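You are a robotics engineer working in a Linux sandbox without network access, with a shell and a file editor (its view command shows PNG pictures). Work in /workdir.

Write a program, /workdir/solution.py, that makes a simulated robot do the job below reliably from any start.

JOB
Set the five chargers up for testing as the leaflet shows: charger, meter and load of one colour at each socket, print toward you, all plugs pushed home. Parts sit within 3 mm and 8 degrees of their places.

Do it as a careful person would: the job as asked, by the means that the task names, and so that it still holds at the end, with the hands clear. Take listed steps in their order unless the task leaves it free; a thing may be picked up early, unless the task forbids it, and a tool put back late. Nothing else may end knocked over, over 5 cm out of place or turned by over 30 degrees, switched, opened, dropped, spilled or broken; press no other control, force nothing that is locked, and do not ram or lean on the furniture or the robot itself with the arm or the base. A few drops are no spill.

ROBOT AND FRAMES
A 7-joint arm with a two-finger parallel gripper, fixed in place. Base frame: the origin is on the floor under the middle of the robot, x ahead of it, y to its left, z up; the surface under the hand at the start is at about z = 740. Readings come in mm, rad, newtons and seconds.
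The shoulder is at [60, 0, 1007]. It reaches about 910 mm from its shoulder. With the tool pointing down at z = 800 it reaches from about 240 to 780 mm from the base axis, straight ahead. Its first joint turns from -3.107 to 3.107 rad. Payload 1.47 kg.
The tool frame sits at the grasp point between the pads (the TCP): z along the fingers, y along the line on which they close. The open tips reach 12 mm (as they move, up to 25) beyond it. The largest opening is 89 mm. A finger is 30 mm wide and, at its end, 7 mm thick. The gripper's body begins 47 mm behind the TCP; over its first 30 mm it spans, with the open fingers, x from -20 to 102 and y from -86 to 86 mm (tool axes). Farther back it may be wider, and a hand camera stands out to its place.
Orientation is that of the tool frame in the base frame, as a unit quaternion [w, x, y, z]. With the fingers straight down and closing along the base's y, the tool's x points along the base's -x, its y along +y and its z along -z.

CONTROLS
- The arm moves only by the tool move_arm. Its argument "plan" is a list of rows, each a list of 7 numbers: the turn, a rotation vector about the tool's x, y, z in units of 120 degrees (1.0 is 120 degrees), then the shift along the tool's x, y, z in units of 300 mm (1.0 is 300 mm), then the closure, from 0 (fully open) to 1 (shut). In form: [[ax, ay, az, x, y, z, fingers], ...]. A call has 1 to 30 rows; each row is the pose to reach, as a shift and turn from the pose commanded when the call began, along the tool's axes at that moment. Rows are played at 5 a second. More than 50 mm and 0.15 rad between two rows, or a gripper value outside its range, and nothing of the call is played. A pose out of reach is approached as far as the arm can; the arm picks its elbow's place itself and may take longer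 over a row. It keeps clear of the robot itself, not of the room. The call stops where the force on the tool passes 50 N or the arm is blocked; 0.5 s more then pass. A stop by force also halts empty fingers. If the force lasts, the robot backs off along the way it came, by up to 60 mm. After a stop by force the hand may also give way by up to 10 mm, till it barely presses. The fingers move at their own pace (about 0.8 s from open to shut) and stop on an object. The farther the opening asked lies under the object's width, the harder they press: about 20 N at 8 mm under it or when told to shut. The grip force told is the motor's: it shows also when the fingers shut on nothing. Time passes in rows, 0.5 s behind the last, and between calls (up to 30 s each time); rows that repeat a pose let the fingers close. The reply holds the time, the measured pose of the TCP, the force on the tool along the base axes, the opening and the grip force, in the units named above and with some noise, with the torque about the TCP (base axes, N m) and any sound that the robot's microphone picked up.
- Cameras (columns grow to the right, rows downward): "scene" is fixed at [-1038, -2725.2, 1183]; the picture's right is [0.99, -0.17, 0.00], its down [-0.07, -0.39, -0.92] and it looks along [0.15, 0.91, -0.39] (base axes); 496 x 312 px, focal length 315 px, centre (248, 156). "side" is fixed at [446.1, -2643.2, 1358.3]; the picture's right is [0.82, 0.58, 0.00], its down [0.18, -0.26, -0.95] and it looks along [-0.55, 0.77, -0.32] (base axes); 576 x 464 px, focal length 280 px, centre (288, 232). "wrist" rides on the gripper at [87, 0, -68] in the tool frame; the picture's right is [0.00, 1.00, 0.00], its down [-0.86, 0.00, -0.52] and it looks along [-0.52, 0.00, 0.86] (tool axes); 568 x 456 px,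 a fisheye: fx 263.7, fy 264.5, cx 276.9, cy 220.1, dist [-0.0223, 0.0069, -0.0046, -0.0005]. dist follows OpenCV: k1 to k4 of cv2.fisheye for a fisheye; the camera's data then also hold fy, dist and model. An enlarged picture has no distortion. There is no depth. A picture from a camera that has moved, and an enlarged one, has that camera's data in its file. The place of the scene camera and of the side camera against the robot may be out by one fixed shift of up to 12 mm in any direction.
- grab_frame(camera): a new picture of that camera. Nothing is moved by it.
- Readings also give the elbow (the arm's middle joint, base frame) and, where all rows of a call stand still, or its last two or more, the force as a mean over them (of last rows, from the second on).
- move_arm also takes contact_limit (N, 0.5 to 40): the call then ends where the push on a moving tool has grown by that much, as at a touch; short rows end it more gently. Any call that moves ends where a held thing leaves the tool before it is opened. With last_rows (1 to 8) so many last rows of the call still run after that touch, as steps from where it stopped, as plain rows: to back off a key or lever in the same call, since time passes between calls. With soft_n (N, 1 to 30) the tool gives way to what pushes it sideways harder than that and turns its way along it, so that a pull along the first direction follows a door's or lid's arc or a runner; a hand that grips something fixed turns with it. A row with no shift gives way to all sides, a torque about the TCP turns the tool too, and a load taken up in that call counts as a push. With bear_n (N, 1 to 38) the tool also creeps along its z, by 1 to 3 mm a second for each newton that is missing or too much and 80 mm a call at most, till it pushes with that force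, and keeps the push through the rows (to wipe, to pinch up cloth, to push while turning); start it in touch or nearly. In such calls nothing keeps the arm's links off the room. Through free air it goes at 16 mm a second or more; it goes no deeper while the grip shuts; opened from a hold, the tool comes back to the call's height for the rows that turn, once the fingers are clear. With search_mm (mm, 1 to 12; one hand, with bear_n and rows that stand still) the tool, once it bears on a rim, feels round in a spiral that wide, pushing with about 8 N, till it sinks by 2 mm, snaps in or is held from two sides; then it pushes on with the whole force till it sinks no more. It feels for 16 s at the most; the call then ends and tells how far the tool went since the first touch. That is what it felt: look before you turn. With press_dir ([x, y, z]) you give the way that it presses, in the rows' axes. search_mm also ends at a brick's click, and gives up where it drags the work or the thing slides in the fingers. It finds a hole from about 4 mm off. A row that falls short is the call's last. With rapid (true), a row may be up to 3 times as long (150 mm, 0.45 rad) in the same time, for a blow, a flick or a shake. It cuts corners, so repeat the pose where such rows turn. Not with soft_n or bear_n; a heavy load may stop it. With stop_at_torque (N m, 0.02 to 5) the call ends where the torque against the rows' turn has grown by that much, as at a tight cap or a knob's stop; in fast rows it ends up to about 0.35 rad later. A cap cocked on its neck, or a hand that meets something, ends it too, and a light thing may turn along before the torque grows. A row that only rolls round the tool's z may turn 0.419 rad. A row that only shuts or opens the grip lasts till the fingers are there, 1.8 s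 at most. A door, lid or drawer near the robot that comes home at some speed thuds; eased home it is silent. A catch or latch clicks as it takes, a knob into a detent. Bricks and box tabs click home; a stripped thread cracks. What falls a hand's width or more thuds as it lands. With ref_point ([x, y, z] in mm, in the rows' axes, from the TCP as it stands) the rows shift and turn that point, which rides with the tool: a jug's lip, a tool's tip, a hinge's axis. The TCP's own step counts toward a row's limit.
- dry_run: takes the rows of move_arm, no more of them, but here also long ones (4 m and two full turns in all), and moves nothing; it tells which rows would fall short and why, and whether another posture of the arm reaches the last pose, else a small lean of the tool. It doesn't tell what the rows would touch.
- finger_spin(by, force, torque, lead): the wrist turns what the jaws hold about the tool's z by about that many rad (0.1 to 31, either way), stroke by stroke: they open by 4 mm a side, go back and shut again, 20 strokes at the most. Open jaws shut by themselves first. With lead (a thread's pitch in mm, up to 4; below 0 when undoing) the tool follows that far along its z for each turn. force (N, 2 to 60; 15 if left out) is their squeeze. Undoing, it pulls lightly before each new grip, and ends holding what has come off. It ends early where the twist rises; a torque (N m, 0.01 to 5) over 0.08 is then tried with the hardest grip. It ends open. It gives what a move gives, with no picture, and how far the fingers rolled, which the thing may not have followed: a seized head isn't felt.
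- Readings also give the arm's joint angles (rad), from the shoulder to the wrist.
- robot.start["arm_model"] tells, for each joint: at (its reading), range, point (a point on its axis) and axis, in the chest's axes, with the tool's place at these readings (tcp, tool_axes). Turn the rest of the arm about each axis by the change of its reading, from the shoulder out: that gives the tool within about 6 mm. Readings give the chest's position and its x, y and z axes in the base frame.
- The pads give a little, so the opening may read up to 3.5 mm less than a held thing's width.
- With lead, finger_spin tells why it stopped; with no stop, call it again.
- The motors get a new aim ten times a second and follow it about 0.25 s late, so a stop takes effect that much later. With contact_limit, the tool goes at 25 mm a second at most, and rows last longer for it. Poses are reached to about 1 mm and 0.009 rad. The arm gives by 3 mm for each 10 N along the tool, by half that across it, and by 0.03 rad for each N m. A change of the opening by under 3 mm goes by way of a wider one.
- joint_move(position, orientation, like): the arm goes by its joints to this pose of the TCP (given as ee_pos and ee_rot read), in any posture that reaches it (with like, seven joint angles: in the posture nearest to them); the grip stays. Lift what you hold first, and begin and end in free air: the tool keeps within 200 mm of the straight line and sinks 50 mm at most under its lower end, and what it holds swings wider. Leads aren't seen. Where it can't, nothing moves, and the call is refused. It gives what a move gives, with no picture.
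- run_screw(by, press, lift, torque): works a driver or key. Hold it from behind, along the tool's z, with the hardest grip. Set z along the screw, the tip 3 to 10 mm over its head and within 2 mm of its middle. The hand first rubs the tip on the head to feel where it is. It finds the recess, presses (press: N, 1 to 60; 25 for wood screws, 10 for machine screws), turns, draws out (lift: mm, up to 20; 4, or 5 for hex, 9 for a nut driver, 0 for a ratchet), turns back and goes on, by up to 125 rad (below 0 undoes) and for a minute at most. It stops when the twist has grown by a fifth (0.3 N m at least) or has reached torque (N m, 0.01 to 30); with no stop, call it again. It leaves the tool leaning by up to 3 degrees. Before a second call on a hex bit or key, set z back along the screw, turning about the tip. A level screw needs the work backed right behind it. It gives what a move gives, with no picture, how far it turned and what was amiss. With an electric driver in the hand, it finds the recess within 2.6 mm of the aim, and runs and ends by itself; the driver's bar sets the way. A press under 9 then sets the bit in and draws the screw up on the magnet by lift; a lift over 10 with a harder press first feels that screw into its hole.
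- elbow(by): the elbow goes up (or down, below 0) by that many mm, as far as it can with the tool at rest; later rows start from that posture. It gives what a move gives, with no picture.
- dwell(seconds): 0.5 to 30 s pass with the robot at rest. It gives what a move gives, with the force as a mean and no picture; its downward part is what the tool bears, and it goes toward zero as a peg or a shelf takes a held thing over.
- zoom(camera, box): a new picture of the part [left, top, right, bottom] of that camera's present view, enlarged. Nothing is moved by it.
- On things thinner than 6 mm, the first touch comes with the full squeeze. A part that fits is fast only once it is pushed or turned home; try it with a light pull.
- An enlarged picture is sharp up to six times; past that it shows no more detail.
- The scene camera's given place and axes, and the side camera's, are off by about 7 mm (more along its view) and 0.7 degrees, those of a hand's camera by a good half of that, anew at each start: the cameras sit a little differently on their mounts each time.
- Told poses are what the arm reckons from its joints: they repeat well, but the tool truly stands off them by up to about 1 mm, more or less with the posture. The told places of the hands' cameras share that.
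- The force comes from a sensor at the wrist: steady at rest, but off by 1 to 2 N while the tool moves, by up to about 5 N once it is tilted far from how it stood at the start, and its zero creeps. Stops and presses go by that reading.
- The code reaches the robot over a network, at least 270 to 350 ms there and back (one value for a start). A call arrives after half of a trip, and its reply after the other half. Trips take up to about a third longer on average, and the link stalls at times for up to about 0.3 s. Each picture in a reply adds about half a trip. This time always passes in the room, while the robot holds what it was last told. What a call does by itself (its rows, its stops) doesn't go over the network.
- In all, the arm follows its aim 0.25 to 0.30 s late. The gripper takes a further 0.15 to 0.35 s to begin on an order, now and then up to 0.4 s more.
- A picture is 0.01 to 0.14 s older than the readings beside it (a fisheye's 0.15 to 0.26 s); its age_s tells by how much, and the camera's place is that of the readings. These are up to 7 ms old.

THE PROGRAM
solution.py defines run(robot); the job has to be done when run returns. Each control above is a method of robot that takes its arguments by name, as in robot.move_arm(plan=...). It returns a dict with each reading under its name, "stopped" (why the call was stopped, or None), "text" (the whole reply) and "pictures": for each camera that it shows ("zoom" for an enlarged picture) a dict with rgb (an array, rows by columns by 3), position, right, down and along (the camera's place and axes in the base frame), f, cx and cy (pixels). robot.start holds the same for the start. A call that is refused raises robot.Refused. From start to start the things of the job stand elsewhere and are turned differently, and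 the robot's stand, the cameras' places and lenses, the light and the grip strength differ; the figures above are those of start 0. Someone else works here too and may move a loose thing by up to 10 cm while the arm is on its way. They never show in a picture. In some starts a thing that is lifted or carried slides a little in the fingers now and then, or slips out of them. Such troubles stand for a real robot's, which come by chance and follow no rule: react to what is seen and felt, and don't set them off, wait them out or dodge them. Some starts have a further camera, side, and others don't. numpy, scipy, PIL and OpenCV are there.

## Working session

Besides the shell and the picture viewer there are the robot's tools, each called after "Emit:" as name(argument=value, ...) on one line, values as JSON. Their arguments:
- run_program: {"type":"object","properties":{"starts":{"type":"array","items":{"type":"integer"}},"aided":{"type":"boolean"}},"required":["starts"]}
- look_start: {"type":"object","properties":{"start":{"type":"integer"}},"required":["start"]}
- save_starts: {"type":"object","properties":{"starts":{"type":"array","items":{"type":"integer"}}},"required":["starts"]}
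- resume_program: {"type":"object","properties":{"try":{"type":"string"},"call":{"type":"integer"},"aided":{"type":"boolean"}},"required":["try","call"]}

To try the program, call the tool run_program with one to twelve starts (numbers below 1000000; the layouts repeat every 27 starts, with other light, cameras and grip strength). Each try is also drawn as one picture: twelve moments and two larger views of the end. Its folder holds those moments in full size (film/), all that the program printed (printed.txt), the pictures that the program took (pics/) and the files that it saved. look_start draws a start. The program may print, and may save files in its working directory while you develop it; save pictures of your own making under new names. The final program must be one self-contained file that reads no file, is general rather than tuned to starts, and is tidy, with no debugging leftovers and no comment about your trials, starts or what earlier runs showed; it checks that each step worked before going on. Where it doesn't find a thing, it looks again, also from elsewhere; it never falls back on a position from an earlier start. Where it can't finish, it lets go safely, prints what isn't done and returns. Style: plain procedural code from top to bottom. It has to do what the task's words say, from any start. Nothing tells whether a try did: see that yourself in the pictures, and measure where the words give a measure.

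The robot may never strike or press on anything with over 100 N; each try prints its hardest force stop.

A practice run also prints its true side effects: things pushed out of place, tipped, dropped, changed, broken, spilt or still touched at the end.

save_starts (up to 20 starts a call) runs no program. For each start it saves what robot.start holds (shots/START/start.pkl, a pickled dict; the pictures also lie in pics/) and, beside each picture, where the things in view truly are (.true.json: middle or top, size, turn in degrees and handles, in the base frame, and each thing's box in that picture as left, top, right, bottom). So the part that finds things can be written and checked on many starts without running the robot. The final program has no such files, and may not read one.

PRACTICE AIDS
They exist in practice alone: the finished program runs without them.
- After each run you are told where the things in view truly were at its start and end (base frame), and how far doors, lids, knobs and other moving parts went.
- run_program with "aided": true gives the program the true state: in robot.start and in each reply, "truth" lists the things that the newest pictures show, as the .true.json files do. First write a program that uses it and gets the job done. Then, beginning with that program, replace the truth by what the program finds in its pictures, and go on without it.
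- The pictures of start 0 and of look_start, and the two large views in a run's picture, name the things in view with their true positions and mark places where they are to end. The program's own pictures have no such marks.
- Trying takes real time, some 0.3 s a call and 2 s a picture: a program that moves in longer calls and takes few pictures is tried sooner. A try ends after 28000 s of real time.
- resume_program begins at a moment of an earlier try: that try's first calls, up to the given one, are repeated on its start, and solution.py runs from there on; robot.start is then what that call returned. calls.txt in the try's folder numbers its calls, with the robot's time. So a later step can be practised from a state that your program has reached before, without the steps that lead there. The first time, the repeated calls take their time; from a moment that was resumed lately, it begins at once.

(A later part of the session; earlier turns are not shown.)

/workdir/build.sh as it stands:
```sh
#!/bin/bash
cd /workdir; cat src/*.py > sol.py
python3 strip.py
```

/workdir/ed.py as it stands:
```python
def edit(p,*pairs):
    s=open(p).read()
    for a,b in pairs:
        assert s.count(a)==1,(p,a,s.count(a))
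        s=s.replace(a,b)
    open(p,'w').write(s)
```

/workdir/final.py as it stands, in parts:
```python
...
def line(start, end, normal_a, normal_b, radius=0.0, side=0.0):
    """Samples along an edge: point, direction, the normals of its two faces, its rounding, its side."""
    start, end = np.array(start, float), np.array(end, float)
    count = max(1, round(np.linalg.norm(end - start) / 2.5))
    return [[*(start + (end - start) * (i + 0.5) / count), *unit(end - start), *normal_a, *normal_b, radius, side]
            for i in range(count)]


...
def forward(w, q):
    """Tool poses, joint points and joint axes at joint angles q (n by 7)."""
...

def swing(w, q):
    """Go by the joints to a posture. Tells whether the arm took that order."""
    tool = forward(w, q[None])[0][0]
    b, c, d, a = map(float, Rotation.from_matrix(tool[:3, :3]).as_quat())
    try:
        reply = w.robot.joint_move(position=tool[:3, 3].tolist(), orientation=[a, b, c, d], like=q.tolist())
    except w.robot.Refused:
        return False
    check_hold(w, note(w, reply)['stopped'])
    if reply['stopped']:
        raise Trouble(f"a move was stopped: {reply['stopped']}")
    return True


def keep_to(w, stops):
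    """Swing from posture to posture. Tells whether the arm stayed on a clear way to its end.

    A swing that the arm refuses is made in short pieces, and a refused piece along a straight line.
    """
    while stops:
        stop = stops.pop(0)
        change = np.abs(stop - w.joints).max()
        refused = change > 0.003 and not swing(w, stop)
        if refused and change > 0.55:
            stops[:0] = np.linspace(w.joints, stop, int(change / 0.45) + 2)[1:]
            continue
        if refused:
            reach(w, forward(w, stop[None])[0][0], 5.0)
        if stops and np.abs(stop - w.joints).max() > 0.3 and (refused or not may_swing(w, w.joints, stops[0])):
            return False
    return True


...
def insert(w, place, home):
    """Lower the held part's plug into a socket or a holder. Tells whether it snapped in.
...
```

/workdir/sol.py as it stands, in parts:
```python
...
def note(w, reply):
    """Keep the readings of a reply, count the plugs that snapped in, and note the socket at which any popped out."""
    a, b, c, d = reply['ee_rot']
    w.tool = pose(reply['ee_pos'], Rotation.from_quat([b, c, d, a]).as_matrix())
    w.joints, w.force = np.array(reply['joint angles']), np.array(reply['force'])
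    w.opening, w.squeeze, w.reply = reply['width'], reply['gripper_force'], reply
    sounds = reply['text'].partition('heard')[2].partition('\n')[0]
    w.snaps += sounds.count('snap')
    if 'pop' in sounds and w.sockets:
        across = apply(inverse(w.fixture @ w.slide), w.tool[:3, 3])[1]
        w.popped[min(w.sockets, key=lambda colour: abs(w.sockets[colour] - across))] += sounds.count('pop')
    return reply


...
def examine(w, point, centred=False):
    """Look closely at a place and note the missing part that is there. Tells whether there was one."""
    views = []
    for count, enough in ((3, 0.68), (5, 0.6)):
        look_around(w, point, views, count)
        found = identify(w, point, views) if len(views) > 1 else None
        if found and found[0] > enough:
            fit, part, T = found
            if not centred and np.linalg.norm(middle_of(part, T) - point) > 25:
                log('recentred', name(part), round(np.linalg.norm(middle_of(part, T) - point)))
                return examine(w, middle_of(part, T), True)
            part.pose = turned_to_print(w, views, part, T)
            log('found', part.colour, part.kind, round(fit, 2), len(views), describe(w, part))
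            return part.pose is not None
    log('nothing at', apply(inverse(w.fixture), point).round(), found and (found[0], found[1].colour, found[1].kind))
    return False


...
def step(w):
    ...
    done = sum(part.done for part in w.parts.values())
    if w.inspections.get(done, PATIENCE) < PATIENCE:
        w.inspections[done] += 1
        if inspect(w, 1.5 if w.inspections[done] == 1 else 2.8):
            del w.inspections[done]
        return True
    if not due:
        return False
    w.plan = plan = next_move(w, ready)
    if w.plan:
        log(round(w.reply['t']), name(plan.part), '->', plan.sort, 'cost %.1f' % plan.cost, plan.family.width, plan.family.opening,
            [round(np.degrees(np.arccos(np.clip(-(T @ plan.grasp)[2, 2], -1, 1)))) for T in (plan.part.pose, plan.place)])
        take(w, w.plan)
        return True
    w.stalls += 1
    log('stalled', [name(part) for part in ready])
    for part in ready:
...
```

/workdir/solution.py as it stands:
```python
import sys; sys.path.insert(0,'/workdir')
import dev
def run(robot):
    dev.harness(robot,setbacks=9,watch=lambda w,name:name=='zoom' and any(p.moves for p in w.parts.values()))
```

```bash
cd /workdir; cat src/g_plan.py src/h_act.py
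```

```text
# ---------------------------------------------------------------- planning the moves

STAND_OFF = 60.0
STEEPEST = 66.0
AWKWARD = 2.5
CEILINGS = (0.8, 3.6, 5.5, 8.0, 16.0)
PLACES = {'goal': SimpleNamespace(cost=0.0, lean_weight=1.6, onward=()),
          'holder': SimpleNamespace(cost=1.5, lean_weight=0.6, onward=('goal',)),
          'flat': SimpleNamespace(cost=1.5, lean_weight=0.4, onward=('goal', 'holder'))}


@functools.cache
def grasps_of(kind):
    """The ways to hold a part, in families of one width and opening: tool poses in the part's frame, with costs."""
    model, families = KINDS[kind], []
    for zone, axis in itertools.product(range(len(model.body[0])), range(3)):
        centre, half, closing = model.body[0][zone, :3, 3], model.body[1][zone], np.eye(3)[axis]
        u, v = np.delete(np.eye(3), axis, 0)
        face = np.array([a * u + b * v for a in np.arange(0.5 - half @ u, half @ u)
                         for b in np.arange(0.5 - half @ v, half @ v)])
        spots = np.array(list(itertools.product(range(-18, 19, 6), [0], np.arange(-22, 23, 2.0))))
        tools, costs, headings = [], [], []
        for heading, (sign, angle) in enumerate(itertools.product((1, -1), range(0, 360, 10))):
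            ahead = turn(closing, angle) @ v
            R = np.column_stack([np.cross(sign * closing, ahead), sign * closing, ahead])
            local = face @ R - spots[:, None]
            touch = (np.abs(local[..., 0]) < 15) & (local[..., 2] < -0.5) & (local[..., 2] > -37)
            area = touch.sum(1)
            middle = centre + touch @ face / np.maximum(area, 1)[:, None]
            cost = (3 * (1 - ramp(area, 60, min(520, 0.9 * len(face)))) ** 2 + 0.06 * np.hypot(*middle.T[:2])
                    + 0.01 * np.abs(middle[:, 2] - 0.6 * model.height) + 0.02 * np.abs(spots[:, 0]) + 0.5 * (axis > 0))
            tools.append(pose(centre + (spots - fingertip(2 * half[axis]) * Z) @ R.T, R)[area > 70])
            costs.append(cost[area > 70])
            headings.append(np.full(len(costs[-1]), heading))
        tools, costs, headings = map(np.concatenate, (tools, costs, headings))
        rest = tuple(np.delete(array, zone, 0) for array in model.solid)
        free = ((clearance(tools, hand(2 * half[axis]), rest, 1) > 0.45)
                & (clearance(tools, PALM, model.solid, 9) > 8))
        families += [SimpleNamespace(width=2 * half[axis], opening=2 * half[axis] + slack, tools=tools[free],
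                                     costs=costs[free] + extra, headings=headings[free])
                     for slack, extra in ((14, 0.0), (7, 0.8)) if free.any()]
    return families


def swept(shape, distance):
    """Boxes of the hand, drawn out backward along the tool."""
    return shifted(shape[0], -distance / 2 * Z), shape[1] + distance / 2 * Z


def with_hand_cost(cost, tools, family, room, lean_weight, ceiling):
    """Costs raised by each tool pose's lean and nearness to the room; infinite over the ceiling or without room."""
    lean = np.degrees(np.arccos(np.clip(-tools[:, 2, 2], -1, 1)))
    cost = cost + np.where(lean < STEEPEST, lean_weight * (lean / 60) ** 2, np.inf)
    for shape, least, roomy in ((fingers(family.width), 1.3, 3.0),
                                (swept(fingers(family.opening), STAND_OFF), 1.3, 4.0),
                                (swept(joined(PALM, CAMERA), STAND_OFF), 6.0, 16.0)):
        alive = cost < ceiling
        gaps = clearance(tools[alive], shape, room, roomy)
        cost[alive] += np.where(gaps < least, np.inf, 0.5 * ((roomy - gaps) / (roomy - least)) ** 2)
    return np.where(cost < ceiling, cost, np.inf)


def cheapest(costs, labels, count):
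    """The indices of the cheapest few finite entries of each label."""
    order = np.lexsort((costs, labels))
    rank = np.arange(len(order)) - np.searchsorted(labels[order], labels[order])
    return order[(rank < count) & np.isfinite(costs[order])]


def goal_of(w, part):
    below = sum(KINDS[kind].height for kind in itertools.takewhile(lambda kind: kind != part.kind, KINDS))
    return w.fixture @ w.slide @ pose([0, w.sockets[part.colour], STRIP_TOP + below], FACING)


def stack_of(w, colour):
    return [w.parts[kind, colour] for kind in KINDS]


def is_due(w, part):
    """Whether a part's turn has come: all parts of the earlier kinds are in."""
    earlier = list(KINDS)[:list(KINDS).index(part.kind)]
    return not part.done and all(other.done for other in w.parts.values() if other.kind in earlier)


def is_seated(w, part):
    """Whether a part stands at its goal with the plug entered, home or not."""
    if part.pose is None:
        return False
    goal = goal_of(w, part)
    x, y, z = (inverse(goal) @ part.pose)[:3, 3]
    return np.hypot(x, y) < 4 and z < KINDS[part.kind].plug - 3 and apart(goal, part.pose)[1] < 10


def free_spots(w, part):
    """A few points on the board that have room all round."""
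    room, spots = obstacles(w, part), []
    points = apply(w.fixture, list(itertools.product(range(-170, 71, 10), range(-360, 361, 10), [BOARD_TOP])))
    space = point_gaps(points, (room[0][2:], room[1][2:])).min(1)
    merit = np.minimum(space, 60) - 0.06 * np.abs(np.linalg.norm((points - w.shoulder)[:, :2], axis=1) - 470)
    for index in np.argsort(-merit):
        if space[index] > 42 and len(spots) < 4 and all(np.linalg.norm(points[index] - s) > 90 for s in spots):
            spots.append(points[index])
    return spots


def places_for(w, part, T, sort):
    """Poses at which a part, now at T, may be put: its 'goal', the free 'holder's, or free spots to lie 'flat'."""
    model = KINDS[part.kind]
    if sort == 'goal':
        return goal_of(w, part)[None]
    if sort == 'holder':
        kinds = ['charger'] if part.kind == 'charger' else ['meter', 'load']
        poses = [w.fixture @ pose([x, y, HOLDER_SIZE[kind][2]], turn(Z, heading))
                 for kind in kinds for x, y in HOLDERS[kind] for heading in (-90, 90)]
        room = joined(placed(w.fixture, w.leaflet), *loose_shapes(w, part))
        poses = [P for P in poses if clearance(P, model.solid, room)[0] > 4 and (w.held or apart(P, T)[0] > 10)]
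    else:
        sides = [turn(X, 90), turn(X, -90)] + [turn(Y, -90 * np.sign(T[2, 0]))] * int(abs(T[2, 0]) > 0.7)
        lying = [w.fixture[:3, :3] @ turn(Z, heading) @ side for heading in range(0, 360, 30) for side in sides]
        poses = [pose(spot + np.abs(R[2]) @ model.body[1][0] * Z - R @ Z * (model.height - model.plug) / 2, R)
                 for spot in free_spots(w, part) for R in lying]
    return np.array(poses)


def posture_to_take(w, tool, room):
    return best_posture(w, np.array([backed(tool, STAND_OFF), tool, raised(tool, STAND_OFF)]), room)


def posture_to_put(w, tool, room):
    return best_posture(w, np.array([raised(tool, STAND_OFF), tool, backed(tool, STAND_OFF)]), room)


def is_bent(q, least):
    """Whether there is a posture, and its wrist is bent down by at least so much."""
    return q is not None and q[5] > least


def best_move(w, part, T, sorts, ceiling, held=None):
    """The cheapest grasp and place with which a part at T gets on toward its goal; or None.

    A place other than the goal counts only if the part can go on from there, with the whole cost under the ceiling.
    `held` is a family of just the grasp that has been made.
    """
    room, options = obstacles(w, part), []
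    places = {sort: places_for(w, part, T, sort) for sort in sorts if PLACES[sort].cost < ceiling}
    for family in [held] if held else grasps_of(part.kind):
        costs = family.costs + part.failures * 0.4 * w.dice.random(72)[family.headings]
        costs = costs if held else with_hand_cost(costs, T @ family.tools, family, room, 0.5, ceiling)
        keep = cheapest(costs, family.headings, 14 if ceiling < CEILINGS[-1] else 70)
        for sort, poses in places.items():
            if len(poses) and len(keep):
                effort = PLACES[sort].cost + (sort != 'goal') * np.linalg.norm(poses[:, :3, 3] - T[:3, 3], axis=1) / 900
                effort += 0.2 * (poses[:, 2, 1] > 0.5)
                total = with_hand_cost((effort[:, None] + costs[keep]).ravel(),
                                       (poses[:, None] @ family.tools[keep]).reshape(-1, 4, 4),
                                       family, room, PLACES[sort].lean_weight, ceiling).reshape(len(poses), -1)
                options += [(row[i], family, keep[i], sort, n) for n, row in enumerate(total)
                            for i in cheapest(row, family.headings[keep], 1)]
    out_of_reach, dead_ends = set(), set()
    for cost, family, index, sort, n in sorted(options, key=lambda option: option[0]):
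        grasp, place, key = family.tools[index], places[sort][n], (id(family), family.headings[index])
        if key in out_of_reach or (sort, n) in dead_ends or len(dead_ends) > 3 * ceiling:
            continue
        least_bend = STRAIGHT_WRIST if cost + AWKWARD > ceiling else -np.inf
        if not held and not is_bent(posture_to_take(w, T @ grasp, room), least_bend):
            out_of_reach.add(key)
        elif is_bent(posture_to_put(w, place @ grasp, room), least_bend):
            onward, left = PLACES[sort].onward, ceiling - cost
            if not onward or any(best_move(w, part, place, onward, top) for top in sorted({min(0.8, left), left})):
                return SimpleNamespace(part=part, cost=cost, family=family, grasp=grasp, sort=sort, place=place)
            dead_ends.add((sort, n))
    return None


def lying_on(w, part):
    """The other parts that would be lifted along with a part."""
    above = raised(part.pose, np.array([8.0, 20.0, 35.0, 50.0]))
    return [other for other in w.parts.values() if other is not part and other.pose is not None and not other.done
            and clearance(above, KINDS[part.kind].solid, placed(other.pose, KINDS[other.kind].solid)).min() < -2.5]


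def next_move(w, due):
    """A move that brings one of the parts that are due on, or else one that clears a neighbour out of its way."""
    due = sorted(due, key=lambda part: (part.failures, -part.moves))
    for ceiling, part in itertools.product(CEILINGS, due):
        for sorts in [('goal', 'holder')] + [('flat',)] * (ceiling > 5):
            plan = None if lying_on(w, part) else best_move(w, part, part.pose, sorts, ceiling)
            if plan:
                return plan
    for part in due:
        others = [other for other in w.parts.values()
                  if other.pose is not None and not other.done and other is not part]
        others = sorted(others, key=lambda other: np.linalg.norm(middle_of(other) - middle_of(part)))
        for other in lying_on(w, part) or [other for other in others[:3] if other.moves < 3]:
            plan = best_move(w, other, other.pose, ('holder', 'flat'), CEILINGS[-1])
            if plan:
                return plan
    return None

# ---------------------------------------------------------------- handling the parts

IN_HAND_PUSH = 12.0
LIGHT_PUSH = 8.0
TIP_HALF = 7.0
PATIENCE = 5
PECKS = ((0, 0), (0, 0), (0, -0.9), (0, 0.9), (1.3, 0), (-1.3, 0))


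def lose(w, part):
    """Forget where a part is, so that it will be looked for."""
    part.last_seen = middle_of(part, w.tool @ w.grip if part is w.held else part.pose)
    part.pose, part.done = None, False


def second_look(w, part):
    """From close by, make sure that a part is where it was seen, and not end for end. Returns its refined pose."""
    note(w, w.robot.dwell(seconds=0.5))
    model, view, room = KINDS[part.kind], close_view(w, middle_of(part), 50), scenery(w, part)
    room = joined(room, placed(w.tool @ w.grip, KINDS[w.held.kind].solid)) if w.held else room
    (T, found, expected), reverse = [fit_edges([view], model, guess, room, stiffness=np.full(6, 3.0))
                                     for guess in (part.pose, part.pose @ half_turn(model, Y))]
    (distance, angle), lead = apart(T, part.pose), support(found, expected) - support(*reverse[1:])
    log('  second look', round(found / max(expected, 1), 2), expected, round(distance, 1), round(angle, 1), 'lead', round(lead), 'ink', round(print_side(w, [view], part, T), 1))
    if found < 0.45 * max(expected, 30) or distance > 4 or angle > 6 or lead < -8:
        lose(w, part)
        raise Trouble(f'the {name(part)} is not where it was')
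    return T


def take(w, plan):
    """Grasp a part as planned and lift it."""
    part, family = plan.part, plan.family
    set_opening(w, family.opening)
    if not travel(w, posture_to_take(w, part.pose @ plan.grasp, obstacles(w, part))):
        raise Trouble(f'there is no clear way to the {name(part)}')
    part.pose = second_look(w, part)
    tool = part.pose @ plan.grasp
    try:
        reach(w, backed(tool, 45), 1.0)
        w.retreat = w.tool
        reach(w, tool, 1.0)
        miss = (inverse(tool) @ w.tool)[:3, 3] * [1, 0, 1]
        set_opening(w, 0)
        if abs(w.opening - family.width) > 2.5:
            raise Trouble(f'the grip on the {name(part)} is {w.opening:.1f} mm wide, not {family.width:.0f}')
    except Trouble:
        lose(w, part)
        set_opening(w, family.opening)
        raise
    log('  gripped', round(w.opening, 1), round(w.squeeze), w.force.round(1))
    w.held, w.grip, w.width, w.retreat = part, shifted(inverse(plan.grasp), -miss), family.width, None
    part.moves += 1
    stopped = move(w, raised(w.tool, 25), contact_limit=12.0) or move(w, raised(w.tool, STAND_OFF - 25))
    if stopped:
        raise Trouble(f'lifting the {name(part)} was stopped: {stopped}')


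def grip_seen(w, view):
    """The held part's pose in the tool's frame as a picture shows it, and how well (0 to 1) its edges fit."""
    model, room, believed = KINDS[w.held.kind], scenery(w), view.tool @ w.grip
    closing, middle = np.abs(w.grip[1, :3]).round(), pose([0, 0, model.height / 2])
    freedom, stiffness = np.r_[1 - closing, closing], np.r_[np.full(3, 0.2), np.where(closing, 0.2, 1000)]

    def judged(T):
        T, found, expected = fit_edges([view], model, T, room, stiffness=stiffness)
        fit = found / max(expected, 40)
        return fit - 0.005 * sum(apart(T, believed)), inverse(view.tool) @ T, fit

    def scattered(T, count, reach, twist):
        steps = w.dice.normal(size=(count, 6)) * np.repeat([reach, twist], 3) * freedom
        return T @ middle @ nudge(steps) @ inverse(middle)

    ranked = [judged(believed)]
    if ranked[0][2] < 0.85:
        maps = [evidence(w, view, w.held, middle_of(w.held, believed))]
        ranked += map(judged, climb(w, maps, model, scattered(believed, 200, 7, 0.25),
                                    [(40, 3, 0.1), (24, 1, 0.05)], freedom))
        ranked += map(judged, scattered(believed, 60, 3, 0.05))
        ranked += map(judged, scattered(view.tool @ max(ranked, key=lambda entry: entry[0])[1], 20, 1.2, 0.03))
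    return max(ranked, key=lambda entry: entry[0])[1:]


def check_grip(w):
    """Measure how the part sits in the fingers. Tells whether that is about as it was thought to be."""
    view = close_view(w, middle_of(w.held, w.tool @ w.grip), 45)
    grip, fit = grip_seen(w, view)
    log('  in hand', round(fit, 2), (inverse(w.grip) @ grip)[:3, 3].round(2), np.degrees(rotation_vector((inverse(w.grip) @ grip)[:3, :3])).round(1))
    grip[1, 3] = w.grip[1, 3]
    step, (distance, angle) = inverse(w.grip) @ grip, apart(grip, w.grip)
    slid = fit > 0.5 and (distance > 2.5 or angle > 2.5)
    trust = 1.0 if slid else 0.7 * ramp(fit, 0.6, 0.95)
    w.grip = w.grip @ nudge(trust * np.r_[step[:3, 3], rotation_vector(step[:3, :3])])
    return not slid


def carry(w, plan):
    """Bring the held part over its place, choosing another place where the grip no longer suits. Returns the plan."""
    part = w.held
    for _ in range(5):
        room, tool = obstacles(w), plan.place @ inverse(w.grip)
        held = SimpleNamespace(width=w.width, opening=plan.family.opening, tools=inverse(w.grip)[None],
                               costs=np.zeros(1), headings=np.zeros(1, int))
        sorts = [sort for sort in PLACES if sort != 'goal' or (is_due(w, part) and w.setbacks < 3)]
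        fits = (clearance(tool, fingers(w.width), room)[0] > 0.3 and clearance(tool, fingers(held.opening), room)[0] > 0
                and clearance(tool, joined(PALM, CAMERA), room)[0] > 3 and plan.sort in sorts)
        q = posture_to_put(w, tool, room) if fits else None
        if q is None:
            plan = next(filter(None, (best_move(w, part, w.tool @ w.grip, [sort], CEILINGS[-1], held)
                                      for sort in sorts)), None)
            if plan is None:
                w.setbacks = PATIENCE
                break
            continue
        if not travel(w, q):
            break
        reach(w, raised(tool, KINDS[part.kind].plug + 18), 1.5)
        if check_grip(w):
            return plan
        reach(w, raised(w.tool, 25), 2.0)
    raise Trouble(f'the {name(part)} could not be brought to a place')


def height_over(w, place):
    return (w.tool @ w.grip)[2, 3] - place[2, 3]


def press(w, force, **options):
    """Bear straight down with a force, giving way sideways."""
    options = options or {'soft_n': float(2 + np.hypot(*w.idle_force[:2]))}
    move(w, w.tool, rest=8, bear_n=float(np.clip(force + w.idle_force[2], 1, 38)),
         press_dir=(w.tool[:3, :3].T @ -Z).tolist(), **options)


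def ease_off(w):
    """Take the push off the tool without dragging it sideways."""
    if w.force[2] - w.idle_force[2] > 3.5:
        press(w, 1.5)


def insert(w, place, home):
    """Lower the held part's plug into a socket or a holder. Tells whether it snapped in.

    A load is only entered: pushed home in the fingers, it would prise the meter loose.
    """
    model, snaps = KINDS[w.held.kind], w.snaps
    for x, y in PECKS:
        reach(w, raised(place @ pose([x, y, 0]) @ inverse(w.grip), model.plug + 3), 0.35)
        w.idle_force = w.force
        move(w, raised(w.tool, (4.0 if home else -1) - height_over(w, place)), pace=2.5, contact_limit=7.0)
        log('  lowered', (inverse(place) @ w.tool @ w.grip)[:3, 3].round(1), w.force.round(1), 'idle', w.idle_force)
        if w.snaps > snaps or height_over(w, place) < model.plug - 3:
            break
    else:
        press(w, 10.0, search_mm=4.0)
        log('  searched', w.snaps - snaps, (inverse(place) @ w.tool @ w.grip)[:3, 3].round(1))
    if home and w.held.kind != 'load' and w.snaps == snaps and height_over(w, place) < model.plug - 3:
        press(w, IN_HAND_PUSH)
        log('  pushed', w.snaps - snaps, (inverse(place) @ w.tool @ w.grip)[:3, 3].round(1), round(apart(place, w.tool @ w.grip)[1], 1))
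    ease_off(w)
    if w.snaps > snaps:
        return True
    if home:
        check_grip(w)
    if not -5 < height_over(w, place) < model.plug - 3:
        raise Trouble(f'the plug of the {name(w.held)} did not go in')
    return False


def release(w, opening):
    """Open the fingers and draw them back."""
    w.held = None
    set_opening(w, opening)
    reach(w, backed(w.tool, STAND_OFF), 3.0)


def put(w, plan):
    """Put the held part in its place and let go."""
    part = w.held
    if plan.sort == 'flat':
        reach(w, raised(plan.place @ inverse(w.grip), 4), 0.5)
        move(w, raised(w.tool, -6), pace=2.0, contact_limit=3.0)
    else:
        part.done = insert(w, plan.place, plan.sort == 'goal')
    part.pose = plan.place
    release(w, plan.family.opening)


def set_down(w):
    """Lower the held part onto a free spot just as it is held, and let go."""
    for spot in free_spots(w, w.held):
        tool = pose(spot + 100 * Z, turn(Z, bearing(w, spot)) @ TOOL_DOWN)
        q = best_posture(w, raised(tool, np.array([0.0, -70.0])), obstacles(w))
        if q is not None and travel(w, q):
            break
    move(w, raised(w.tool, w.table - w.tool[2, 3]), contact_limit=3.0)
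    lose(w, w.held)
    release(w, w.width + 10)


def pressing_stance(w, part):
    """For a push on a part's top: the posture over it, the tool's pose, and the point of the tips that touches."""
    room, top = obstacles(w, part), apply(goal_of(w, part), KINDS[part.kind].height * Z)
    for lean in (0, 12, -12, 24, -24):
        tip, options = np.array([0, TIP_HALF * np.sign(lean), fingertip(0)]), []
        for heading in range(0, 360, 45):
            R = turn(Z, heading_of(w.fixture @ w.slide) + heading) @ TOOL_DOWN @ turn(X, lean)
            tool = pose(top - R @ tip, R)
            q = best_posture(w, raised(tool, np.array([STAND_OFF, 0])), room)
            if q is not None and clearance(raised(tool, 6), swept(hand(0), STAND_OFF), room)[0] > 5:
                options.append((np.abs(q - w.joints).max() + abs(q[2]), heading, q, tool))
        if options:
            return *min(options)[2:], tip
    raise Trouble(f'the top of the {name(part)} is out of reach')


def press_home(w, part):
    """Push a seated part down with the shut fingertips, no harder than it takes to make its plug snap in."""
    model, (q, tool, tip) = KINDS[part.kind], pressing_stance(w, part)
    set_opening(w, 0)
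    if not travel(w, q):
        raise Trouble(f'there is no clear way to the {name(part)}')
    way = pushing_way(w)
    reach(w, shifted(tool, -(model.plug + 3) * way), 1.0)
    snaps, w.idle_force = w.snaps, w.force
    for force in model.pushes:
        if force > LIGHT_PUSH:
            press(w, force)
        elif not move(w, shifted(tool, (force + 3) * way), pace=1.0, contact_limit=force):
            break
        log('  pressed', force, w.snaps - snaps, (apply(w.tool, tip) - apply(tool, tip)).round(1), w.force.round(1))
        height = (apply(w.tool, tip) - apply(tool, tip))[2]
        was_home = part.kind != 'charger' and force >= LIGHT_PUSH and height < 1
        if w.snaps > snaps or was_home or height > model.plug - 2:
            break
    ease_off(w)
    height = (apply(w.tool, tip) - apply(tool, tip))[2]
    reach(w, raised(w.tool, STAND_OFF), 3.0)
    if not -3 < height < (2.5 if w.snaps > snaps else 1.0):
        lose(w, part)
        raise Trouble(f'the {name(part)} did not go home')
    part.pose, part.done = goal_of(w, part), True


def reseat_meter(w, meter):
    """Reach down over the load, grip the meter under it and push it lightly. Tells how many plugs snapped in."""
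    thickness, room = 2 * KINDS['meter'].body[1][0, 1], obstacles(w)
    tools = [goal_of(w, meter) @ pose([0, 0, 28 + fingertip(thickness)], turn(Z, heading) @ TOOL_DOWN)
             for heading in (0, 180)]
    options = [(tool, best_posture(w, raised(tool, np.array([90.0, 0.0])), room)) for tool in tools]
    set_opening(w, 2 * thickness)
    tool = next((tool for tool, q in options if travel(w, q)), None)
    if tool is None:
        raise Trouble(f'there is no clear way to the {name(meter)}')
    snaps, w.retreat = w.snaps, w.tool
    reach(w, raised(tool, 30), 0.6)
    reach(w, tool, 0.5)
    try:
        set_opening(w, 0)
        if w.snaps == snaps:
            move(w, shifted(w.tool, 7 * pushing_way(w)), pace=1.0, contact_limit=5.0)
    finally:
        set_opening(w, 2 * thickness)
    reach(w, w.retreat, 3.0)
    w.retreat = None
    return w.snaps - snaps


def fasten(w, colour):
    """Make good the plugs of a stack that were heard to pop out."""
    count, (charger, meter, load) = w.popped[colour], stack_of(w, colour)
    meter.failures += 1
    if not load.done:
        (meter if meter.done else charger).done = False
    elif reseat_meter(w, meter) < count:
        load.done = False
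    log('  fastened', colour, count, load.done)
    w.popped[colour] -= count


def follow_strip(w):
    """Look whether the strip is still in its place; if not, measure it anew and take the parts on it along."""
    frame = w.fixture @ w.slide
    if not any(visit(w, apply(frame, [40, 0, STRIP_TOP]), distance, heading_of(frame), slant, (0, 20, -20))
               for distance, slant in itertools.product((340, 280), (28, 18, 8))):
        return
    view = close_view(w, apply(frame, STRIP_TOP * Z), 200)
    seen, clearness = strip_seen(w, view, strip_seen(w, view, frame, 90, 0.6)[0], 4, 0.25)
    distance, angle = apart(seen, frame)
    log('  strip', (inverse(frame) @ seen)[:2, 3].round(2), round(heading_of(inverse(frame) @ seen), 2), round(float(clearness), 2))
    if clearness > 0.2 and (distance > 2 or angle > 0.8):
        for part in [part for part in w.parts.values() if part is not w.held and is_seated(w, part)]:
            part.pose = seen @ inverse(frame) @ part.pose
        w.slide = inverse(w.fixture) @ seen


def inspect(w, tolerance):
    """Look at each stack from two sides; a part not seen at its goal is no longer done. Tells whether all is well."""
    set_opening(w, FULL_OPENING)
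    follow_strip(w)
    views = {colour: [] for colour in sorted(COLOURS, key=w.sockets.get)}
    done = [part for part in w.parts.values() if part.done]
    for side, colour in itertools.product((25, -25, 155, -155, 60, -60), views):
        point = np.mean([middle_of(part, goal_of(w, part)) for part in stack_of(w, colour)[:len(done) // 5]], 0)
        if len(views[colour]) < 2 and any(visit(w, point, 240, heading_of(w.fixture) + side, slant)
                                          for slant in (55, 42, 30)):
            views[colour].append(close_view(w, point, 80))
    for part in [part for part in done if views[part.colour]]:
        goal = goal_of(w, part)
        T, found, expected = fit_edges(views[part.colour], KINDS[part.kind], goal, scenery(w, part),
                                       (4.0, 2.4, 1.6, 1.0, 0.6), np.full(6, 1.0))
        (x, y, z), angle = (inverse(goal) @ T)[:3, 3], apart(T, goal)[1]
        log('inspected', name(part), len(views[part.colour]), round(found / max(expected, 1), 2), expected, (inverse(goal) @ T)[:3, 3].round(1), round(angle, 1), 'ink', round(print_side(w, views[part.colour], part, T), 1))
        if found < 0.45 * expected:
            lose(w, part)
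        elif z > tolerance or np.hypot(x, y) > 2 + tolerance or angle > 3 * tolerance:
            part.pose, part.done = T, False
    return all(part.done for part in done)
```

```bash
cd /workdir; cp -r src src_041; python3 - <<'E'
from ed import edit
edit('src/c_arm.py',
('''def swing(w, q):
''','''def is_curved(w, start, end):
    """Whether a swing leads so far from the straight line that the arm might take a way of its own instead."""
    path = forward(w, np.linspace(start, end, 21))[0][:, :3, 3]
    bulge = np.linalg.norm(path - np.linspace(path[0], path[-1], 21), axis=1).max()
    return bulge > 110 or path[:, 2].min() < min(path[0, 2], path[-1, 2]) - 25


def swing(w, q):
'''),
('''    A swing that the arm refuses is made in short pieces, and a refused piece along a straight line.
    """
    while stops:
        stop = stops.pop(0)
''','''    A curved swing is made in halves, one that the arm refuses in short pieces, a refused piece along a straight line.
    """
    while stops:
        while is_curved(w, w.joints, stops[0]):
            stops.insert(0, (w.joints + stops[0]) / 2)
        stop = stops.pop(0)
'''))
E
./build.sh; awk 'length>120' final.py | head; cat src/e_see.py
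```

```text
# ---------------------------------------------------------------- seeing the parts

HUES = {'red': (2, 16, 0.45), 'green': (135, 35, 0.3), 'blue': (210, 22, 0.35), 'yellow': (45, 11, 0.55)}


def ramp(value, low, high):
    return np.clip((value - low) / (high - low), 0, 1)


def colour_maps(w, rgb):
    """For each colour, for the table and for 'dark', how well each pixel fits it, with the board taken as grey."""
    hue, saturation, value = cv2.split(cv2.cvtColor((rgb / w.grey).astype(np.float32), cv2.COLOR_RGB2HSV))

    def near(middle, spread):
        return ramp(-np.abs((hue - middle + 180) % 360 - 180), -spread - 6, -spread)

    maps = {name: near(middle, spread) * ramp(saturation, least - 0.07, least + 0.07) * ramp(value, 0.15, 0.3)
            for name, (middle, spread, least) in HUES.items()}
    creamy = near(37, 14) * ramp(saturation, 0.04, 0.07) * ramp(value, 0.6, 1.0)
    maps['white'] = ramp(-saturation, -0.21, -0.17) * np.maximum(ramp(value, 1.6, 2.0), creamy)
    maps['table'] = near(38, 8) * ramp(saturation, 0.18, 0.22) * ramp(-saturation, -0.48, -0.4)
    maps['dark'] = ramp(-value, -0.8, -0.55)
    return maps


def covered(view, shape, grow=0):
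    """The pixels on which a set of boxes shows."""
    mask = np.zeros(view.rgb.shape[:2], np.uint8)
    edges = np.array([(a, b) for a in range(8) for b in range(a) if np.abs(SIGNS[a] - SIGNS[b]).sum() == 2])
    for points in corners(shape).reshape(-1, 8, 3):
        ends = points[edges]
        points = (ends[:, :1] + np.linspace(0, 1, 9)[:, None] * (ends[:, 1:] - ends[:, :1])).reshape(-1, 3)
        points = points[(points - view.camera[:3, 3]) @ view.camera[:3, 2] > 15]
        if len(points) > 2:
            hull = cv2.convexHull(np.clip(project(view, points), -9000, 9000).astype(np.int32))
            cv2.fillConvexPoly(mask, hull, 1)
    return cv2.dilate(mask, np.ones((2 * grow + 1, 2 * grow + 1), np.uint8)) > 0


def evidence(w, view, part, near):
    """Small maps that tell how much each pixel speaks for a surface: lit or shaded paint or metal, or a screen."""
    scale = np.linalg.norm(near - view.camera[:3, 3]) / view.f[0] / 0.8
    small = SimpleNamespace(**vars(view))
    small.rgb = cv2.resize(view.rgb, None, fx=scale, fy=scale, interpolation=cv2.INTER_AREA)
    small.f, small.centre = view.f * scale, (view.centre + 0.5) * scale - 0.5
    maps = colour_maps(w, small.rgb)
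    own = cv2.morphologyEx(cv2.medianBlur(maps[part.colour], 3), cv2.MORPH_CLOSE, np.ones((5, 5)))
    table = cv2.morphologyEx(maps['table'], cv2.MORPH_OPEN, np.ones((5, 5)))
    taken = np.any([covered(small, shape, 1) for shape in [hand_in(view), *loose_shapes(w, part)]], 0)
    others = np.max([maps[name] for name in HUES if name != part.colour], 0)
    fittings = placed(w.fixture, joined(placed(w.slide, STRIP), BLOCKS))
    doubt = np.where(taken, 0.1, np.where(covered(small, fittings), 0.3, 1))
    doubt, worth = doubt * (1 - 0.7 * others), np.where(taken, 0.25, 1)
    light = np.log(small.rgb.mean(2) + 20)
    ribbed = ramp(cv2.blur(np.abs(light - cv2.GaussianBlur(light, (0, 0), 1.5)), (5, 5)), 0.02, 0.06)
    foreign = np.max([maps['white'], ribbed, ~covered(small, placed(w.fixture, BOARD), 3)], 0) * (1 - table)
    lit = worth * own - 0.8 * doubt * (1 - own)
    shaded = worth * own - doubt * (1 - own) * (0.2 + 0.6 * table) if part.colour == 'white' else lit
    metal = 0.6 * worth * foreign * (1 - others) - doubt * (0.2 * (1 - foreign) + 0.5 * table)
    screen = 0.4 * worth * maps['dark'] - 0.5 * doubt * (1 - maps['dark'])
    layers = np.stack([shaded, lit, metal, metal, screen, screen]).astype(np.float32)
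    small.layers = np.stack([cv2.GaussianBlur(layer, (0, 0), 1.6) for layer in layers])
    small.layers[:, [0, -1]] = small.layers[:, :, [0, -1]] = 0
    return small


def area_score(maps, model, poses):
    """How much area (square mm, a view) of fitting colour each pose of a model covers, less what doesn't fit."""
    points = np.c_[model.patches[:, :3], np.ones(len(model.patches))].T.astype(np.float32)
    areas = model.patches[:, 3:6].T.astype(np.float32)
    upward = poses[:, 2, :3].astype(np.float32) @ unit(areas.T).T > 0.6
    layer, total = 2 * model.patches[:, 6].astype(np.int32) + upward, 0
    for view in maps:
        local = (inverse(view.camera) @ poses)[:, :3].astype(np.float32)
        x, y, z = np.swapaxes(local @ points, 0, 1)
        height, width = view.layers.shape[1:]
        column = np.clip(x / z * np.float32(view.f[0]) + np.float32(view.centre[0] + 0.5), 0, width - 1)
        row = np.clip(y / z * np.float32(view.f[1]) + np.float32(view.centre[1] + 0.5), 0, height - 1)
        seen = np.maximum(-(unit(local[:, None, :, 3]) @ local[:, :, :3])[:, 0] @ areas, 0)
        total = total + dot(seen, view.layers[layer, row.astype(np.int32), column.astype(np.int32)])
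    return total / len(maps)


def climb(w, maps, model, poses, rounds, freedom=None):
    """Improve poses by random trials, each by itself, keeping the better ones; rounds are (keep, mm, rad)."""
    middle = pose([0, 0, model.height / 2])
    scores = area_score(maps, model, poses)
    for keep, reach, twist in rounds:
        best = np.argsort(-scores)[:keep]
        poses, scores = poses[best], scores[best]
        for _ in range(4):
            steps = w.dice.normal(size=(len(poses), 10, 6)) * np.repeat([reach, twist], 3)
            steps *= w.dice.uniform(0.2, 1, steps.shape[:2] + (1,)) * (1 if freedom is None else freedom)
            trials = poses[:, None] @ middle @ nudge(steps.reshape(-1, 6)).reshape(-1, 10, 4, 4) @ inverse(middle)
            tried = area_score(maps, model, trials.reshape(-1, 4, 4)).reshape(-1, 10)
            rows, pick = np.arange(len(poses)), tried.argmax(1)
            better = tried[rows, pick] > scores
            poses[better], scores[better] = trials[rows, pick][better], tried[rows, pick][better]
    return poses[np.argsort(-scores)]


def find_edges(view, model, T, blockers, leeway):
    """Match a model's visible edges to the picture: points, their directions across, offsets (mm), strengths."""
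    if not hasattr(view, 'tones'):
        view.tones = cv2.GaussianBlur(np.log(view.rgb + 20), (0, 0), 1.0)
    eye, lines = apply(inverse(T), view.camera[:3, 3]), model.lines
    ray = unit(lines[:, :3] - eye)
    across = np.cross(lines[:, 3:6], ray)
    front = np.stack([dot(ray, lines[:, 6:9]), dot(ray, lines[:, 9:12])]) < -0.02
    keep = (front.any(0) | (lines[:, 13] != 0)) & (np.linalg.norm(across, axis=1) > 0.3)
    across, outward = unit(across), lines[:, 6:9] + lines[:, 9:12]
    side = np.where(lines[:, 13] != 0, lines[:, 13], np.sign(dot(across, outward)) * ~front.all(0))
    points = lines[:, :3] + (side * lines[:, 12])[:, None] * across
    keep &= ~hidden(eye, points + (lines[:, 13] == 0)[:, None] * outward * (lines[:, 12:13] + 0.05), model.opaque, 0.3)
    points, along, across = apply(T, points[keep]), lines[keep, 3:6] @ T[:3, :3].T, across[keep] @ T[:3, :3].T
    pixels = project(view, points)
    keep = ((pixels > 12) & (pixels < len(view.rgb) - 12)).all(1) & ~hidden(view.camera[:3, 3], points, blockers)
    points, along, across, pixels = points[keep], along[keep], across[keep], pixels[keep]
    if not len(points):
        return points, across, np.zeros(0), np.zeros(0)
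    grain = 0.15
    offsets = grain * np.arange(-int(leeway / grain) - 2, int(leeway / grain) + 3)
    grid = (pixels[:, None, None] + offsets[:, None, None] * (project(view, points + across) - pixels)[:, None, None]
            + np.linspace(-1, 1, 5)[:, None] * (project(view, points + along) - pixels)[:, None, None])
    profile = sample(view.tones, np.clip(grid, 0, len(view.rgb) - 1)).mean(2)
    slope = np.linalg.norm(profile[:, 2:] - profile[:, :-2], axis=2) / (2 * grain)
    before, here, after = slope[:, :-2], slope[:, 1:-1], slope[:, 2:]
    strength = np.where((here >= before) & (here > after), ramp(here, 0.08, 0.35), 0)
    pick = (strength * np.sqrt(here) * np.exp(-(offsets[2:-2] / leeway) ** 2 * 1.5)).argmax(1)
    at = np.arange(len(points)), pick
    bend = np.minimum(before[at] - 2 * here[at] + after[at], -1e-6)
    fine = np.clip(0.5 * (before[at] - after[at]) / bend, -0.5, 0.5)
    return points, across, offsets[2:-2][pick] + grain * fine, strength[at]


def fit_edges(views, model, T, room, leeways=(2.4, 1.6, 1.0, 0.6), stiffness=np.zeros(6)):
    """Refine a pose on the edges in the views. Returns it, with the number of edge samples found and expected."""
    first, middle = T, pose([0, 0, model.height / 2])
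    close = point_gaps(T[:3, 3], room) < 110
    blockers = [joined(hand_in(view), (room[0][close], room[1][close])) for view in views]
    for leeway in leeways:
        found = [find_edges(view, model, T, shape, leeway) for view, shape in zip(views, blockers)]
        points, across, offsets, strength = map(np.concatenate, zip(*found))
        points, across = apply(inverse(T @ middle), points), across @ T[:3, :3]
        J = np.hstack([across, np.cross(points, across) / 20])
        drift = inverse(first @ middle) @ T @ middle
        drift, step = np.r_[drift[:3, 3], 20 * rotation_vector(drift[:3, :3])], np.zeros(6)
        for spread in (leeway, leeway / 2, leeway / 3, leeway / 4):
            weights = strength / (1 + ((offsets - J @ step) / spread) ** 2) ** 2
            step = np.linalg.solve((J.T * weights) @ J + np.diag(stiffness + 0.05),
                                   (J.T * weights) @ offsets - stiffness * drift)
        T = T @ middle @ nudge([*step[:3], *step[3:] / 20]) @ inverse(middle)
    return T, (strength * ramp(-np.abs(offsets - J @ step), -0.55, -0.25)).sum(), len(offsets)


def support(found, expected):
    """How much the edge samples of a fit speak for it, the missing ones counting against it."""
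    return found - 0.35 * expected


def half_turn(model, axis):
    middle = pose([0, 0, model.height / 2])
    return middle @ pose(rotation=turn(axis, 180)) @ inverse(middle)


def same_outline(model, A, B, reach=2.5):
    """Whether two poses put the body in the same place, whichever way its print faces."""
    a, b = corners(placed(A, model.body)), corners(placed(B, model.body))
    return np.linalg.norm(a[:, None] - b, axis=2).min(1).max() < reach


def recognise(w, views, part, near):
    """The best pose of a part near a point, but for the side of its print, and how well (0 to 1) its edges fit."""
    model, room = KINDS[part.kind], scenery(w, part)
    maps = [evidence(w, view, part, near) for view in views]
    resting = [turn(Z, heading) @ R for heading in range(0, 360, 15)
               for R in (np.eye(3), turn(X, 90), turn(X, -90), turn(Y, 90))]
    rotations = np.concatenate([np.tile(resting, (25, 1, 1)), Rotation.random(2400, w.dice).as_matrix()])
    centres = near + w.dice.normal(size=(len(rotations), 3)) * 11
    poses = pose(centres - rotations @ [0, 0, model.height / 2], rotations)
    guesses = []
    for T in climb(w, maps, model, poses, [(300, 6, 0.2), (200, 3, 0.15), (150, 2, 0.1), (120, 1, 0.05)]):
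        if len(guesses) < 12 and not any(same_outline(model, T, other, 4) for other in guesses):
            guesses.append(T)

    def judged(T):
        T, found, expected = fit_edges(views, model, T, room, (3.0, 2.0, 1.2, 0.6))
        sunk = max(0, -clearance(T, model.body, room)[0] - 1.5)
        afloat = max(0, clearance(T, model.solid, room)[0] - 2.5)
        area = area_score(maps, model, T[None])[0]
        score = support(found, expected) / len(views) + area / 25 - 3 * min(sunk, 10) - min(afloat, 10)
        return score, T, found / max(expected, 60) - 0.02 * min(sunk, 10)

    flips = [half_turn(model, Y)] + [half_turn(model, axis) for axis in (X, Z) if part.kind == 'meter']
    ranked = sorted(map(judged, guesses), key=lambda entry: -entry[0])
    ranked += [judged(T @ flip) for _, T, _ in ranked[:3] for flip in flips]
    for attempt in range(14):
        _, T, fit = max(ranked, key=lambda entry: entry[0])
        if fit < 0.85:
            T = T @ flips[0] if fit < 0.6 and attempt % 3 == 1 else T
            ranked.append(judged(T @ nudge(w.dice.normal(size=6) * np.repeat([2.0, 0.06], 3) * w.dice.random())))
    best = max(ranked, key=lambda entry: entry[0])
    return max([best] + [judged(best[1] @ flip) for flip in flips], key=lambda entry: entry[0])[1:]


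def showing(view, points, normals, blockers):
    """Which points of a surface a view shows."""
    eye, pixels = view.camera[:3, 3], project(view, points)
    inside = ((pixels > 3) & (pixels < np.array(view.rgb.shape[1::-1]) - 3)).all(1)
    return (inside & (dot(unit(eye - points), normals) > 0.2)
            & ~hidden(eye, points + 0.5 * normals, joined(hand_in(view), blockers)))


def paint_colour(w, views, part, T):
    """The colour that shows on a part's painted faces."""
    model, tones = KINDS[part.kind], []
    patches = model.patches[model.patches[:, 6] == PAINT]
    points, normals = apply(T, patches[:, :3]), unit(patches[:, 3:6]) @ T[:3, :3].T
    for view in views:
        tones.append(sample(view.rgb, project(view, points))[showing(view, points, normals, scenery(w, part))])
    maps = colour_maps(w, np.concatenate(tones + [np.zeros((1, 3))])[None])
    best = max(HUES, key=lambda name: maps[name].mean())
    return best if maps[best].mean() > 0.4 else 'white' if maps['white'].mean() > 0.15 else None


def ink(w, view, part, T):
    """What a view says of a part's -y face: above 0 where it shows the print, below 0 where it shows none."""
    model = KINDS[part.kind]
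    x0, x1, z0, z1 = model.label
    xs, zs = np.meshgrid(np.arange(x0, x1, 0.4), np.arange(z0, z1, 0.4))
    points = apply(T, np.stack([xs.ravel(), np.full(xs.size, -model.body[1][0, 1]), zs.ravel()], 1))
    clear = showing(view, points, -T[:3, 1], scenery(w, part))
    if clear.mean() < 0.7:
        return 0.0
    tones = np.log(sample(cv2.GaussianBlur(view.rgb, (0, 0), 0.7), project(view, points)) + 20)
    ground = ndimage.median_filter(tones.reshape(*xs.shape, 3), (1, 25, 1)).reshape(-1, 3)
    contrast = np.percentile(np.abs(tones - ground).max(1)[clear], 88)
    squareness = unit(points.mean(0) - view.camera[:3, 3]) @ T[:3, 1]
    return float(np.clip(1.5 * np.log(contrast / 0.085 + 1e-3), -1, 1) * ramp(squareness, 0.2, 0.55))


def print_side(w, views, part, T):
    """How sure the views make it (1 is sure) that the print is on the -y face, or, below 0, on the other."""
    behind = T @ half_turn(KINDS[part.kind], Z)
    return sum(ink(w, view, part, T) - ink(w, view, part, behind) for view in views)
```

```bash
cd /workdir; python3 - <<'E'
import ast,re
src=open('final.py').read(); t=ast.parse(src)
names=[n.id for n in ast.walk(t) if isinstance(n,ast.Name) and isinstance(n.ctx,ast.Load)]
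for n in t.body:
    if isinstance(n,ast.FunctionDef):
        if n.name not in names: print('unused function',n.name)
        st={m.id for m in ast.walk(n) if isinstance(m,ast.Name) and isinstance(m.ctx,ast.Store)}|{a.arg for a in n.args.args}
        ld={m.id for m in ast.walk(n) if isinstance(m,ast.Name) and isinstance(m.ctx,ast.Load)}
        if st-ld-{'_'}: print(n.name,'unused',st-ld-{'_'})
    elif isinstance(n,ast.Assign):
        for m in ast.walk(n.targets[0]):
            if isinstance(m,ast.Name) and m.id not in names: print('unused const',m.id)
attrs=[(n.attr,type(n.ctx).__name__) for n in ast.walk(t) if isinstance(n,ast.Attribute)]
kws={k.arg for n in ast.walk(t) if isinstance(n,ast.Call) and getattr(n.func,'id','')=='SimpleNamespace' for k in n.keywords}
print('fields never read',{k for k in kws|{a for a,c in attrs if c=='Store'} if k and (k,'Load') not in attrs})
print(re.findall(r'.*(?:log\(|describe|print\().*',src))
print([l for l in src.split('\n') if '#' in l])
print(len(re.findall(r'\n\n\n\n',src)), [ (i+1) for i,l in enumerate(src.split('\n')) if l.startswith('# ---') and not (src.split('\n')[i-1]=='' )])
E
grep -n -B3 "^# ---" final.py | head -80; head -30 final.py
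```

```text
examine unused {'fit'}
step unused {'plan'}
unused function run
fields never read {'squeeze', 'reply'}
['    return np.log(rgb.max(2) + 12)', '    light = np.log(small.rgb.mean(2) + 20)', '        view.tones = cv2.GaussianBlur(np.log(view.rgb + 20), (0, 0), 1.0)', '    tones = np.log(sample(cv2.GaussianBlur(view.rgb, (0, 0), 0.7), project(view, points)) + 20)', '    return float(np.clip(1.5 * np.log(contrast / 0.085 + 1e-3), -1, 1) * ramp(squareness, 0.2, 0.55))', 'def turned_to_print(w, views, part, T):', '            part.pose = turned_to_print(w, views, part, T)', "        print(f'Setback: {trouble}.')", '    print(f"Not done: {\', \'.join(undone)}." if undone else \'All five stacks are set up.\')']
['# ---------------------------------------------------------------- poses and boxes', '# ---------------------------------------------------------------- the equipment', '# Fixture frame: origin on the table under the middle socket, x away from the robot, y to the left.', '# The strip lies loose on the board; w.slide tells how far it has got from its place in that frame.', '# Part frame: origin where the plug leaves the body, z away from the plug, x across, the print toward -y.', '# ---------------------------------------------------------------- the arm', '# ---------------------------------------------------------------- pictures', '# ---------------------------------------------------------------- finding the strip', '# ---------------------------------------------------------------- seeing the parts', '# ---------------------------------------------------------------- taking stock', '# ---------------------------------------------------------------- planning the moves', '# ---------------------------------------------------------------- handling the parts',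 '# ---------------------------------------------------------------- the job']
0 []
8-from scipy.optimize import least_squares, linear_sum_assignment
9-from scipy.spatial.transform import Rotation
10-
11:# ---------------------------------------------------------------- poses and boxes
--
139-    return ((leave - np.maximum(enter, 0)) * np.linalg.norm(points - eye, axis=1)[:, None] > slack).any(1)
140-
141-
142:# ---------------------------------------------------------------- the equipment
--
272-    cuts = np.linspace(-half_width, half_width, 4)
273-    return placed(foot @ pose(rotation=turn(Y, 26)), boxes(*[(0, 76, a, b, 0, 303) for a, b in zip(cuts, cuts[1:])]))
274-
275:# ---------------------------------------------------------------- the arm
--
588-            return stops is not None
589-    return False
590-
591:# ---------------------------------------------------------------- pictures
--
674-    return sample(view.rgb, project(view, apply(frame, grid)))
675-
676-
677:# ---------------------------------------------------------------- finding the strip
--
789-                return sightings
790-    raise Trouble('the strip was not found')
791-
792:# ---------------------------------------------------------------- seeing the parts
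--
1035-    behind = T @ half_turn(KINDS[part.kind], Z)
1036-    return sum(ink(w, view, part, T) - ink(w, view, part, behind) for view in views)
1037-
1038:# ---------------------------------------------------------------- taking stock
--
1230-        if not examine(w, point):
1231-            dismissed.append(point)
1232-
1233:# ---------------------------------------------------------------- planning the moves
--
1429-                return plan
1430-    return None
1431-
1432:# ---------------------------------------------------------------- handling the parts
--
1739-    return all(part.done for part in done)
1740-
1741-
1742:# ---------------------------------------------------------------- the job
import functools
import itertools
from types import SimpleNamespace

import cv2
import numpy as np
from scipy import ndimage
from scipy.optimize import least_squares, linear_sum_assignment
from scipy.spatial.transform import Rotation

# ---------------------------------------------------------------- poses and boxes

X, Y, Z = np.eye(3)
SIGNS = np.array(list(itertools.product((-1.0, 1.0), repeat=3)))


class Trouble(Exception):
    """A step did not work; the text tells what was seen or felt."""


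def dot(a, b):
    return (a * b).sum(-1)


def unit(v):
    return v / (np.linalg.norm(v, axis=-1, keepdims=True) + 1e-12)


def spin(axis, angle):
    """Rotation matrices about unit axes by angles in rad."""
```

```bash
cd /workdir; cat > strip.py <<'E'
import ast,re
src=open('sol.py').read(); lines=src.split('\n'); drop=set()
for n in ast.walk(ast.parse(src)):
    if isinstance(n,ast.Expr) and isinstance(n.value,ast.Call) and getattr(n.value.func,'id','')=='log': drop|=set(range(n.lineno-1,n.end_lineno))
    if isinstance(n,ast.FunctionDef) and n.name in('log','describe'): drop|=set(range(n.lineno-1,n.end_lineno+2))
out='\n'.join(l for i,l in enumerate(lines) if i not in drop)
for a,b in (("w.opening, w.squeeze, w.reply = reply['width'], reply['gripper_force'], reply","w.opening = reply['width']"),
            ("fit, part, T = found","part, T = found[1:]"),
            ("w.plan = plan = next_move","w.plan = next_move")):
    assert out.count(a)==1,a
    out=out.replace(a,b)
out=re.sub(r'(?<!import Rotation)(?<=\S)\n\n(# -----)',r'\n\n\n\1',out)
open('final.py','w').write(out)
E
./build.sh; awk 'length>120' final.py | head; grep -n "w\.reply\|w\.squeeze\|[^.]log(" final.py; timeout 60 python3 -c "import final"; cp final.py solution.py; sed -n '/^def keep_to/,/^def open_air/p;/^def examine/,/^def take_stock/p;/^def note/,/^def play/p' solution.py; md5sum solution.py
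```

```text
def note(w, reply):
    """Keep the readings of a reply, count the plugs that snapped in, and note the socket at which any popped out."""
    a, b, c, d = reply['ee_rot']
    w.tool = pose(reply['ee_pos'], Rotation.from_quat([b, c, d, a]).as_matrix())
    w.joints, w.force = np.array(reply['joint angles']), np.array(reply['force'])
    w.opening = reply['width']
    sounds = reply['text'].partition('heard')[2].partition('\n')[0]
    w.snaps += sounds.count('snap')
    if 'pop' in sounds and w.sockets:
        across = apply(inverse(w.fixture @ w.slide), w.tool[:3, 3])[1]
        w.popped[min(w.sockets, key=lambda colour: abs(w.sockets[colour] - across))] += sounds.count('pop')
    return reply


def play(w, path, **options):
def keep_to(w, stops):
    """Swing from posture to posture. Tells whether the arm stayed on a clear way to its end.

    A curved swing is made in halves, one that the arm refuses in short pieces, a refused piece along a straight line.
    """
    while stops:
        while is_curved(w, w.joints, stops[0]):
            stops.insert(0, (w.joints + stops[0]) / 2)
        stop = stops.pop(0)
        change = np.abs(stop - w.joints).max()
        refused = change > 0.003 and not swing(w, stop)
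        if refused and change > 0.55:
            stops[:0] = np.linspace(w.joints, stop, int(change / 0.45) + 2)[1:]
            continue
        if refused:
            reach(w, forward(w, stop[None])[0][0], 5.0)
        if stops and np.abs(stop - w.joints).max() > 0.3 and (refused or not may_swing(w, w.joints, stops[0])):
            return False
    return True


def open_air(w):
def examine(w, point, centred=False):
    """Look closely at a place and note the missing part that is there. Tells whether there was one."""
    views = []
    for count, enough in ((3, 0.68), (5, 0.6)):
        look_around(w, point, views, count)
        found = identify(w, point, views) if len(views) > 1 else None
        if found and found[0] > enough:
            part, T = found[1:]
            if not centred and np.linalg.norm(middle_of(part, T) - point) > 25:
                return examine(w, middle_of(part, T), True)
            part.pose = turned_to_print(w, views, part, T)
            return part.pose is not None
    return False


def take_stock(w, views):
d3f2fd939eb8824f71c1e4dd8fd99fc4  solution.py
```

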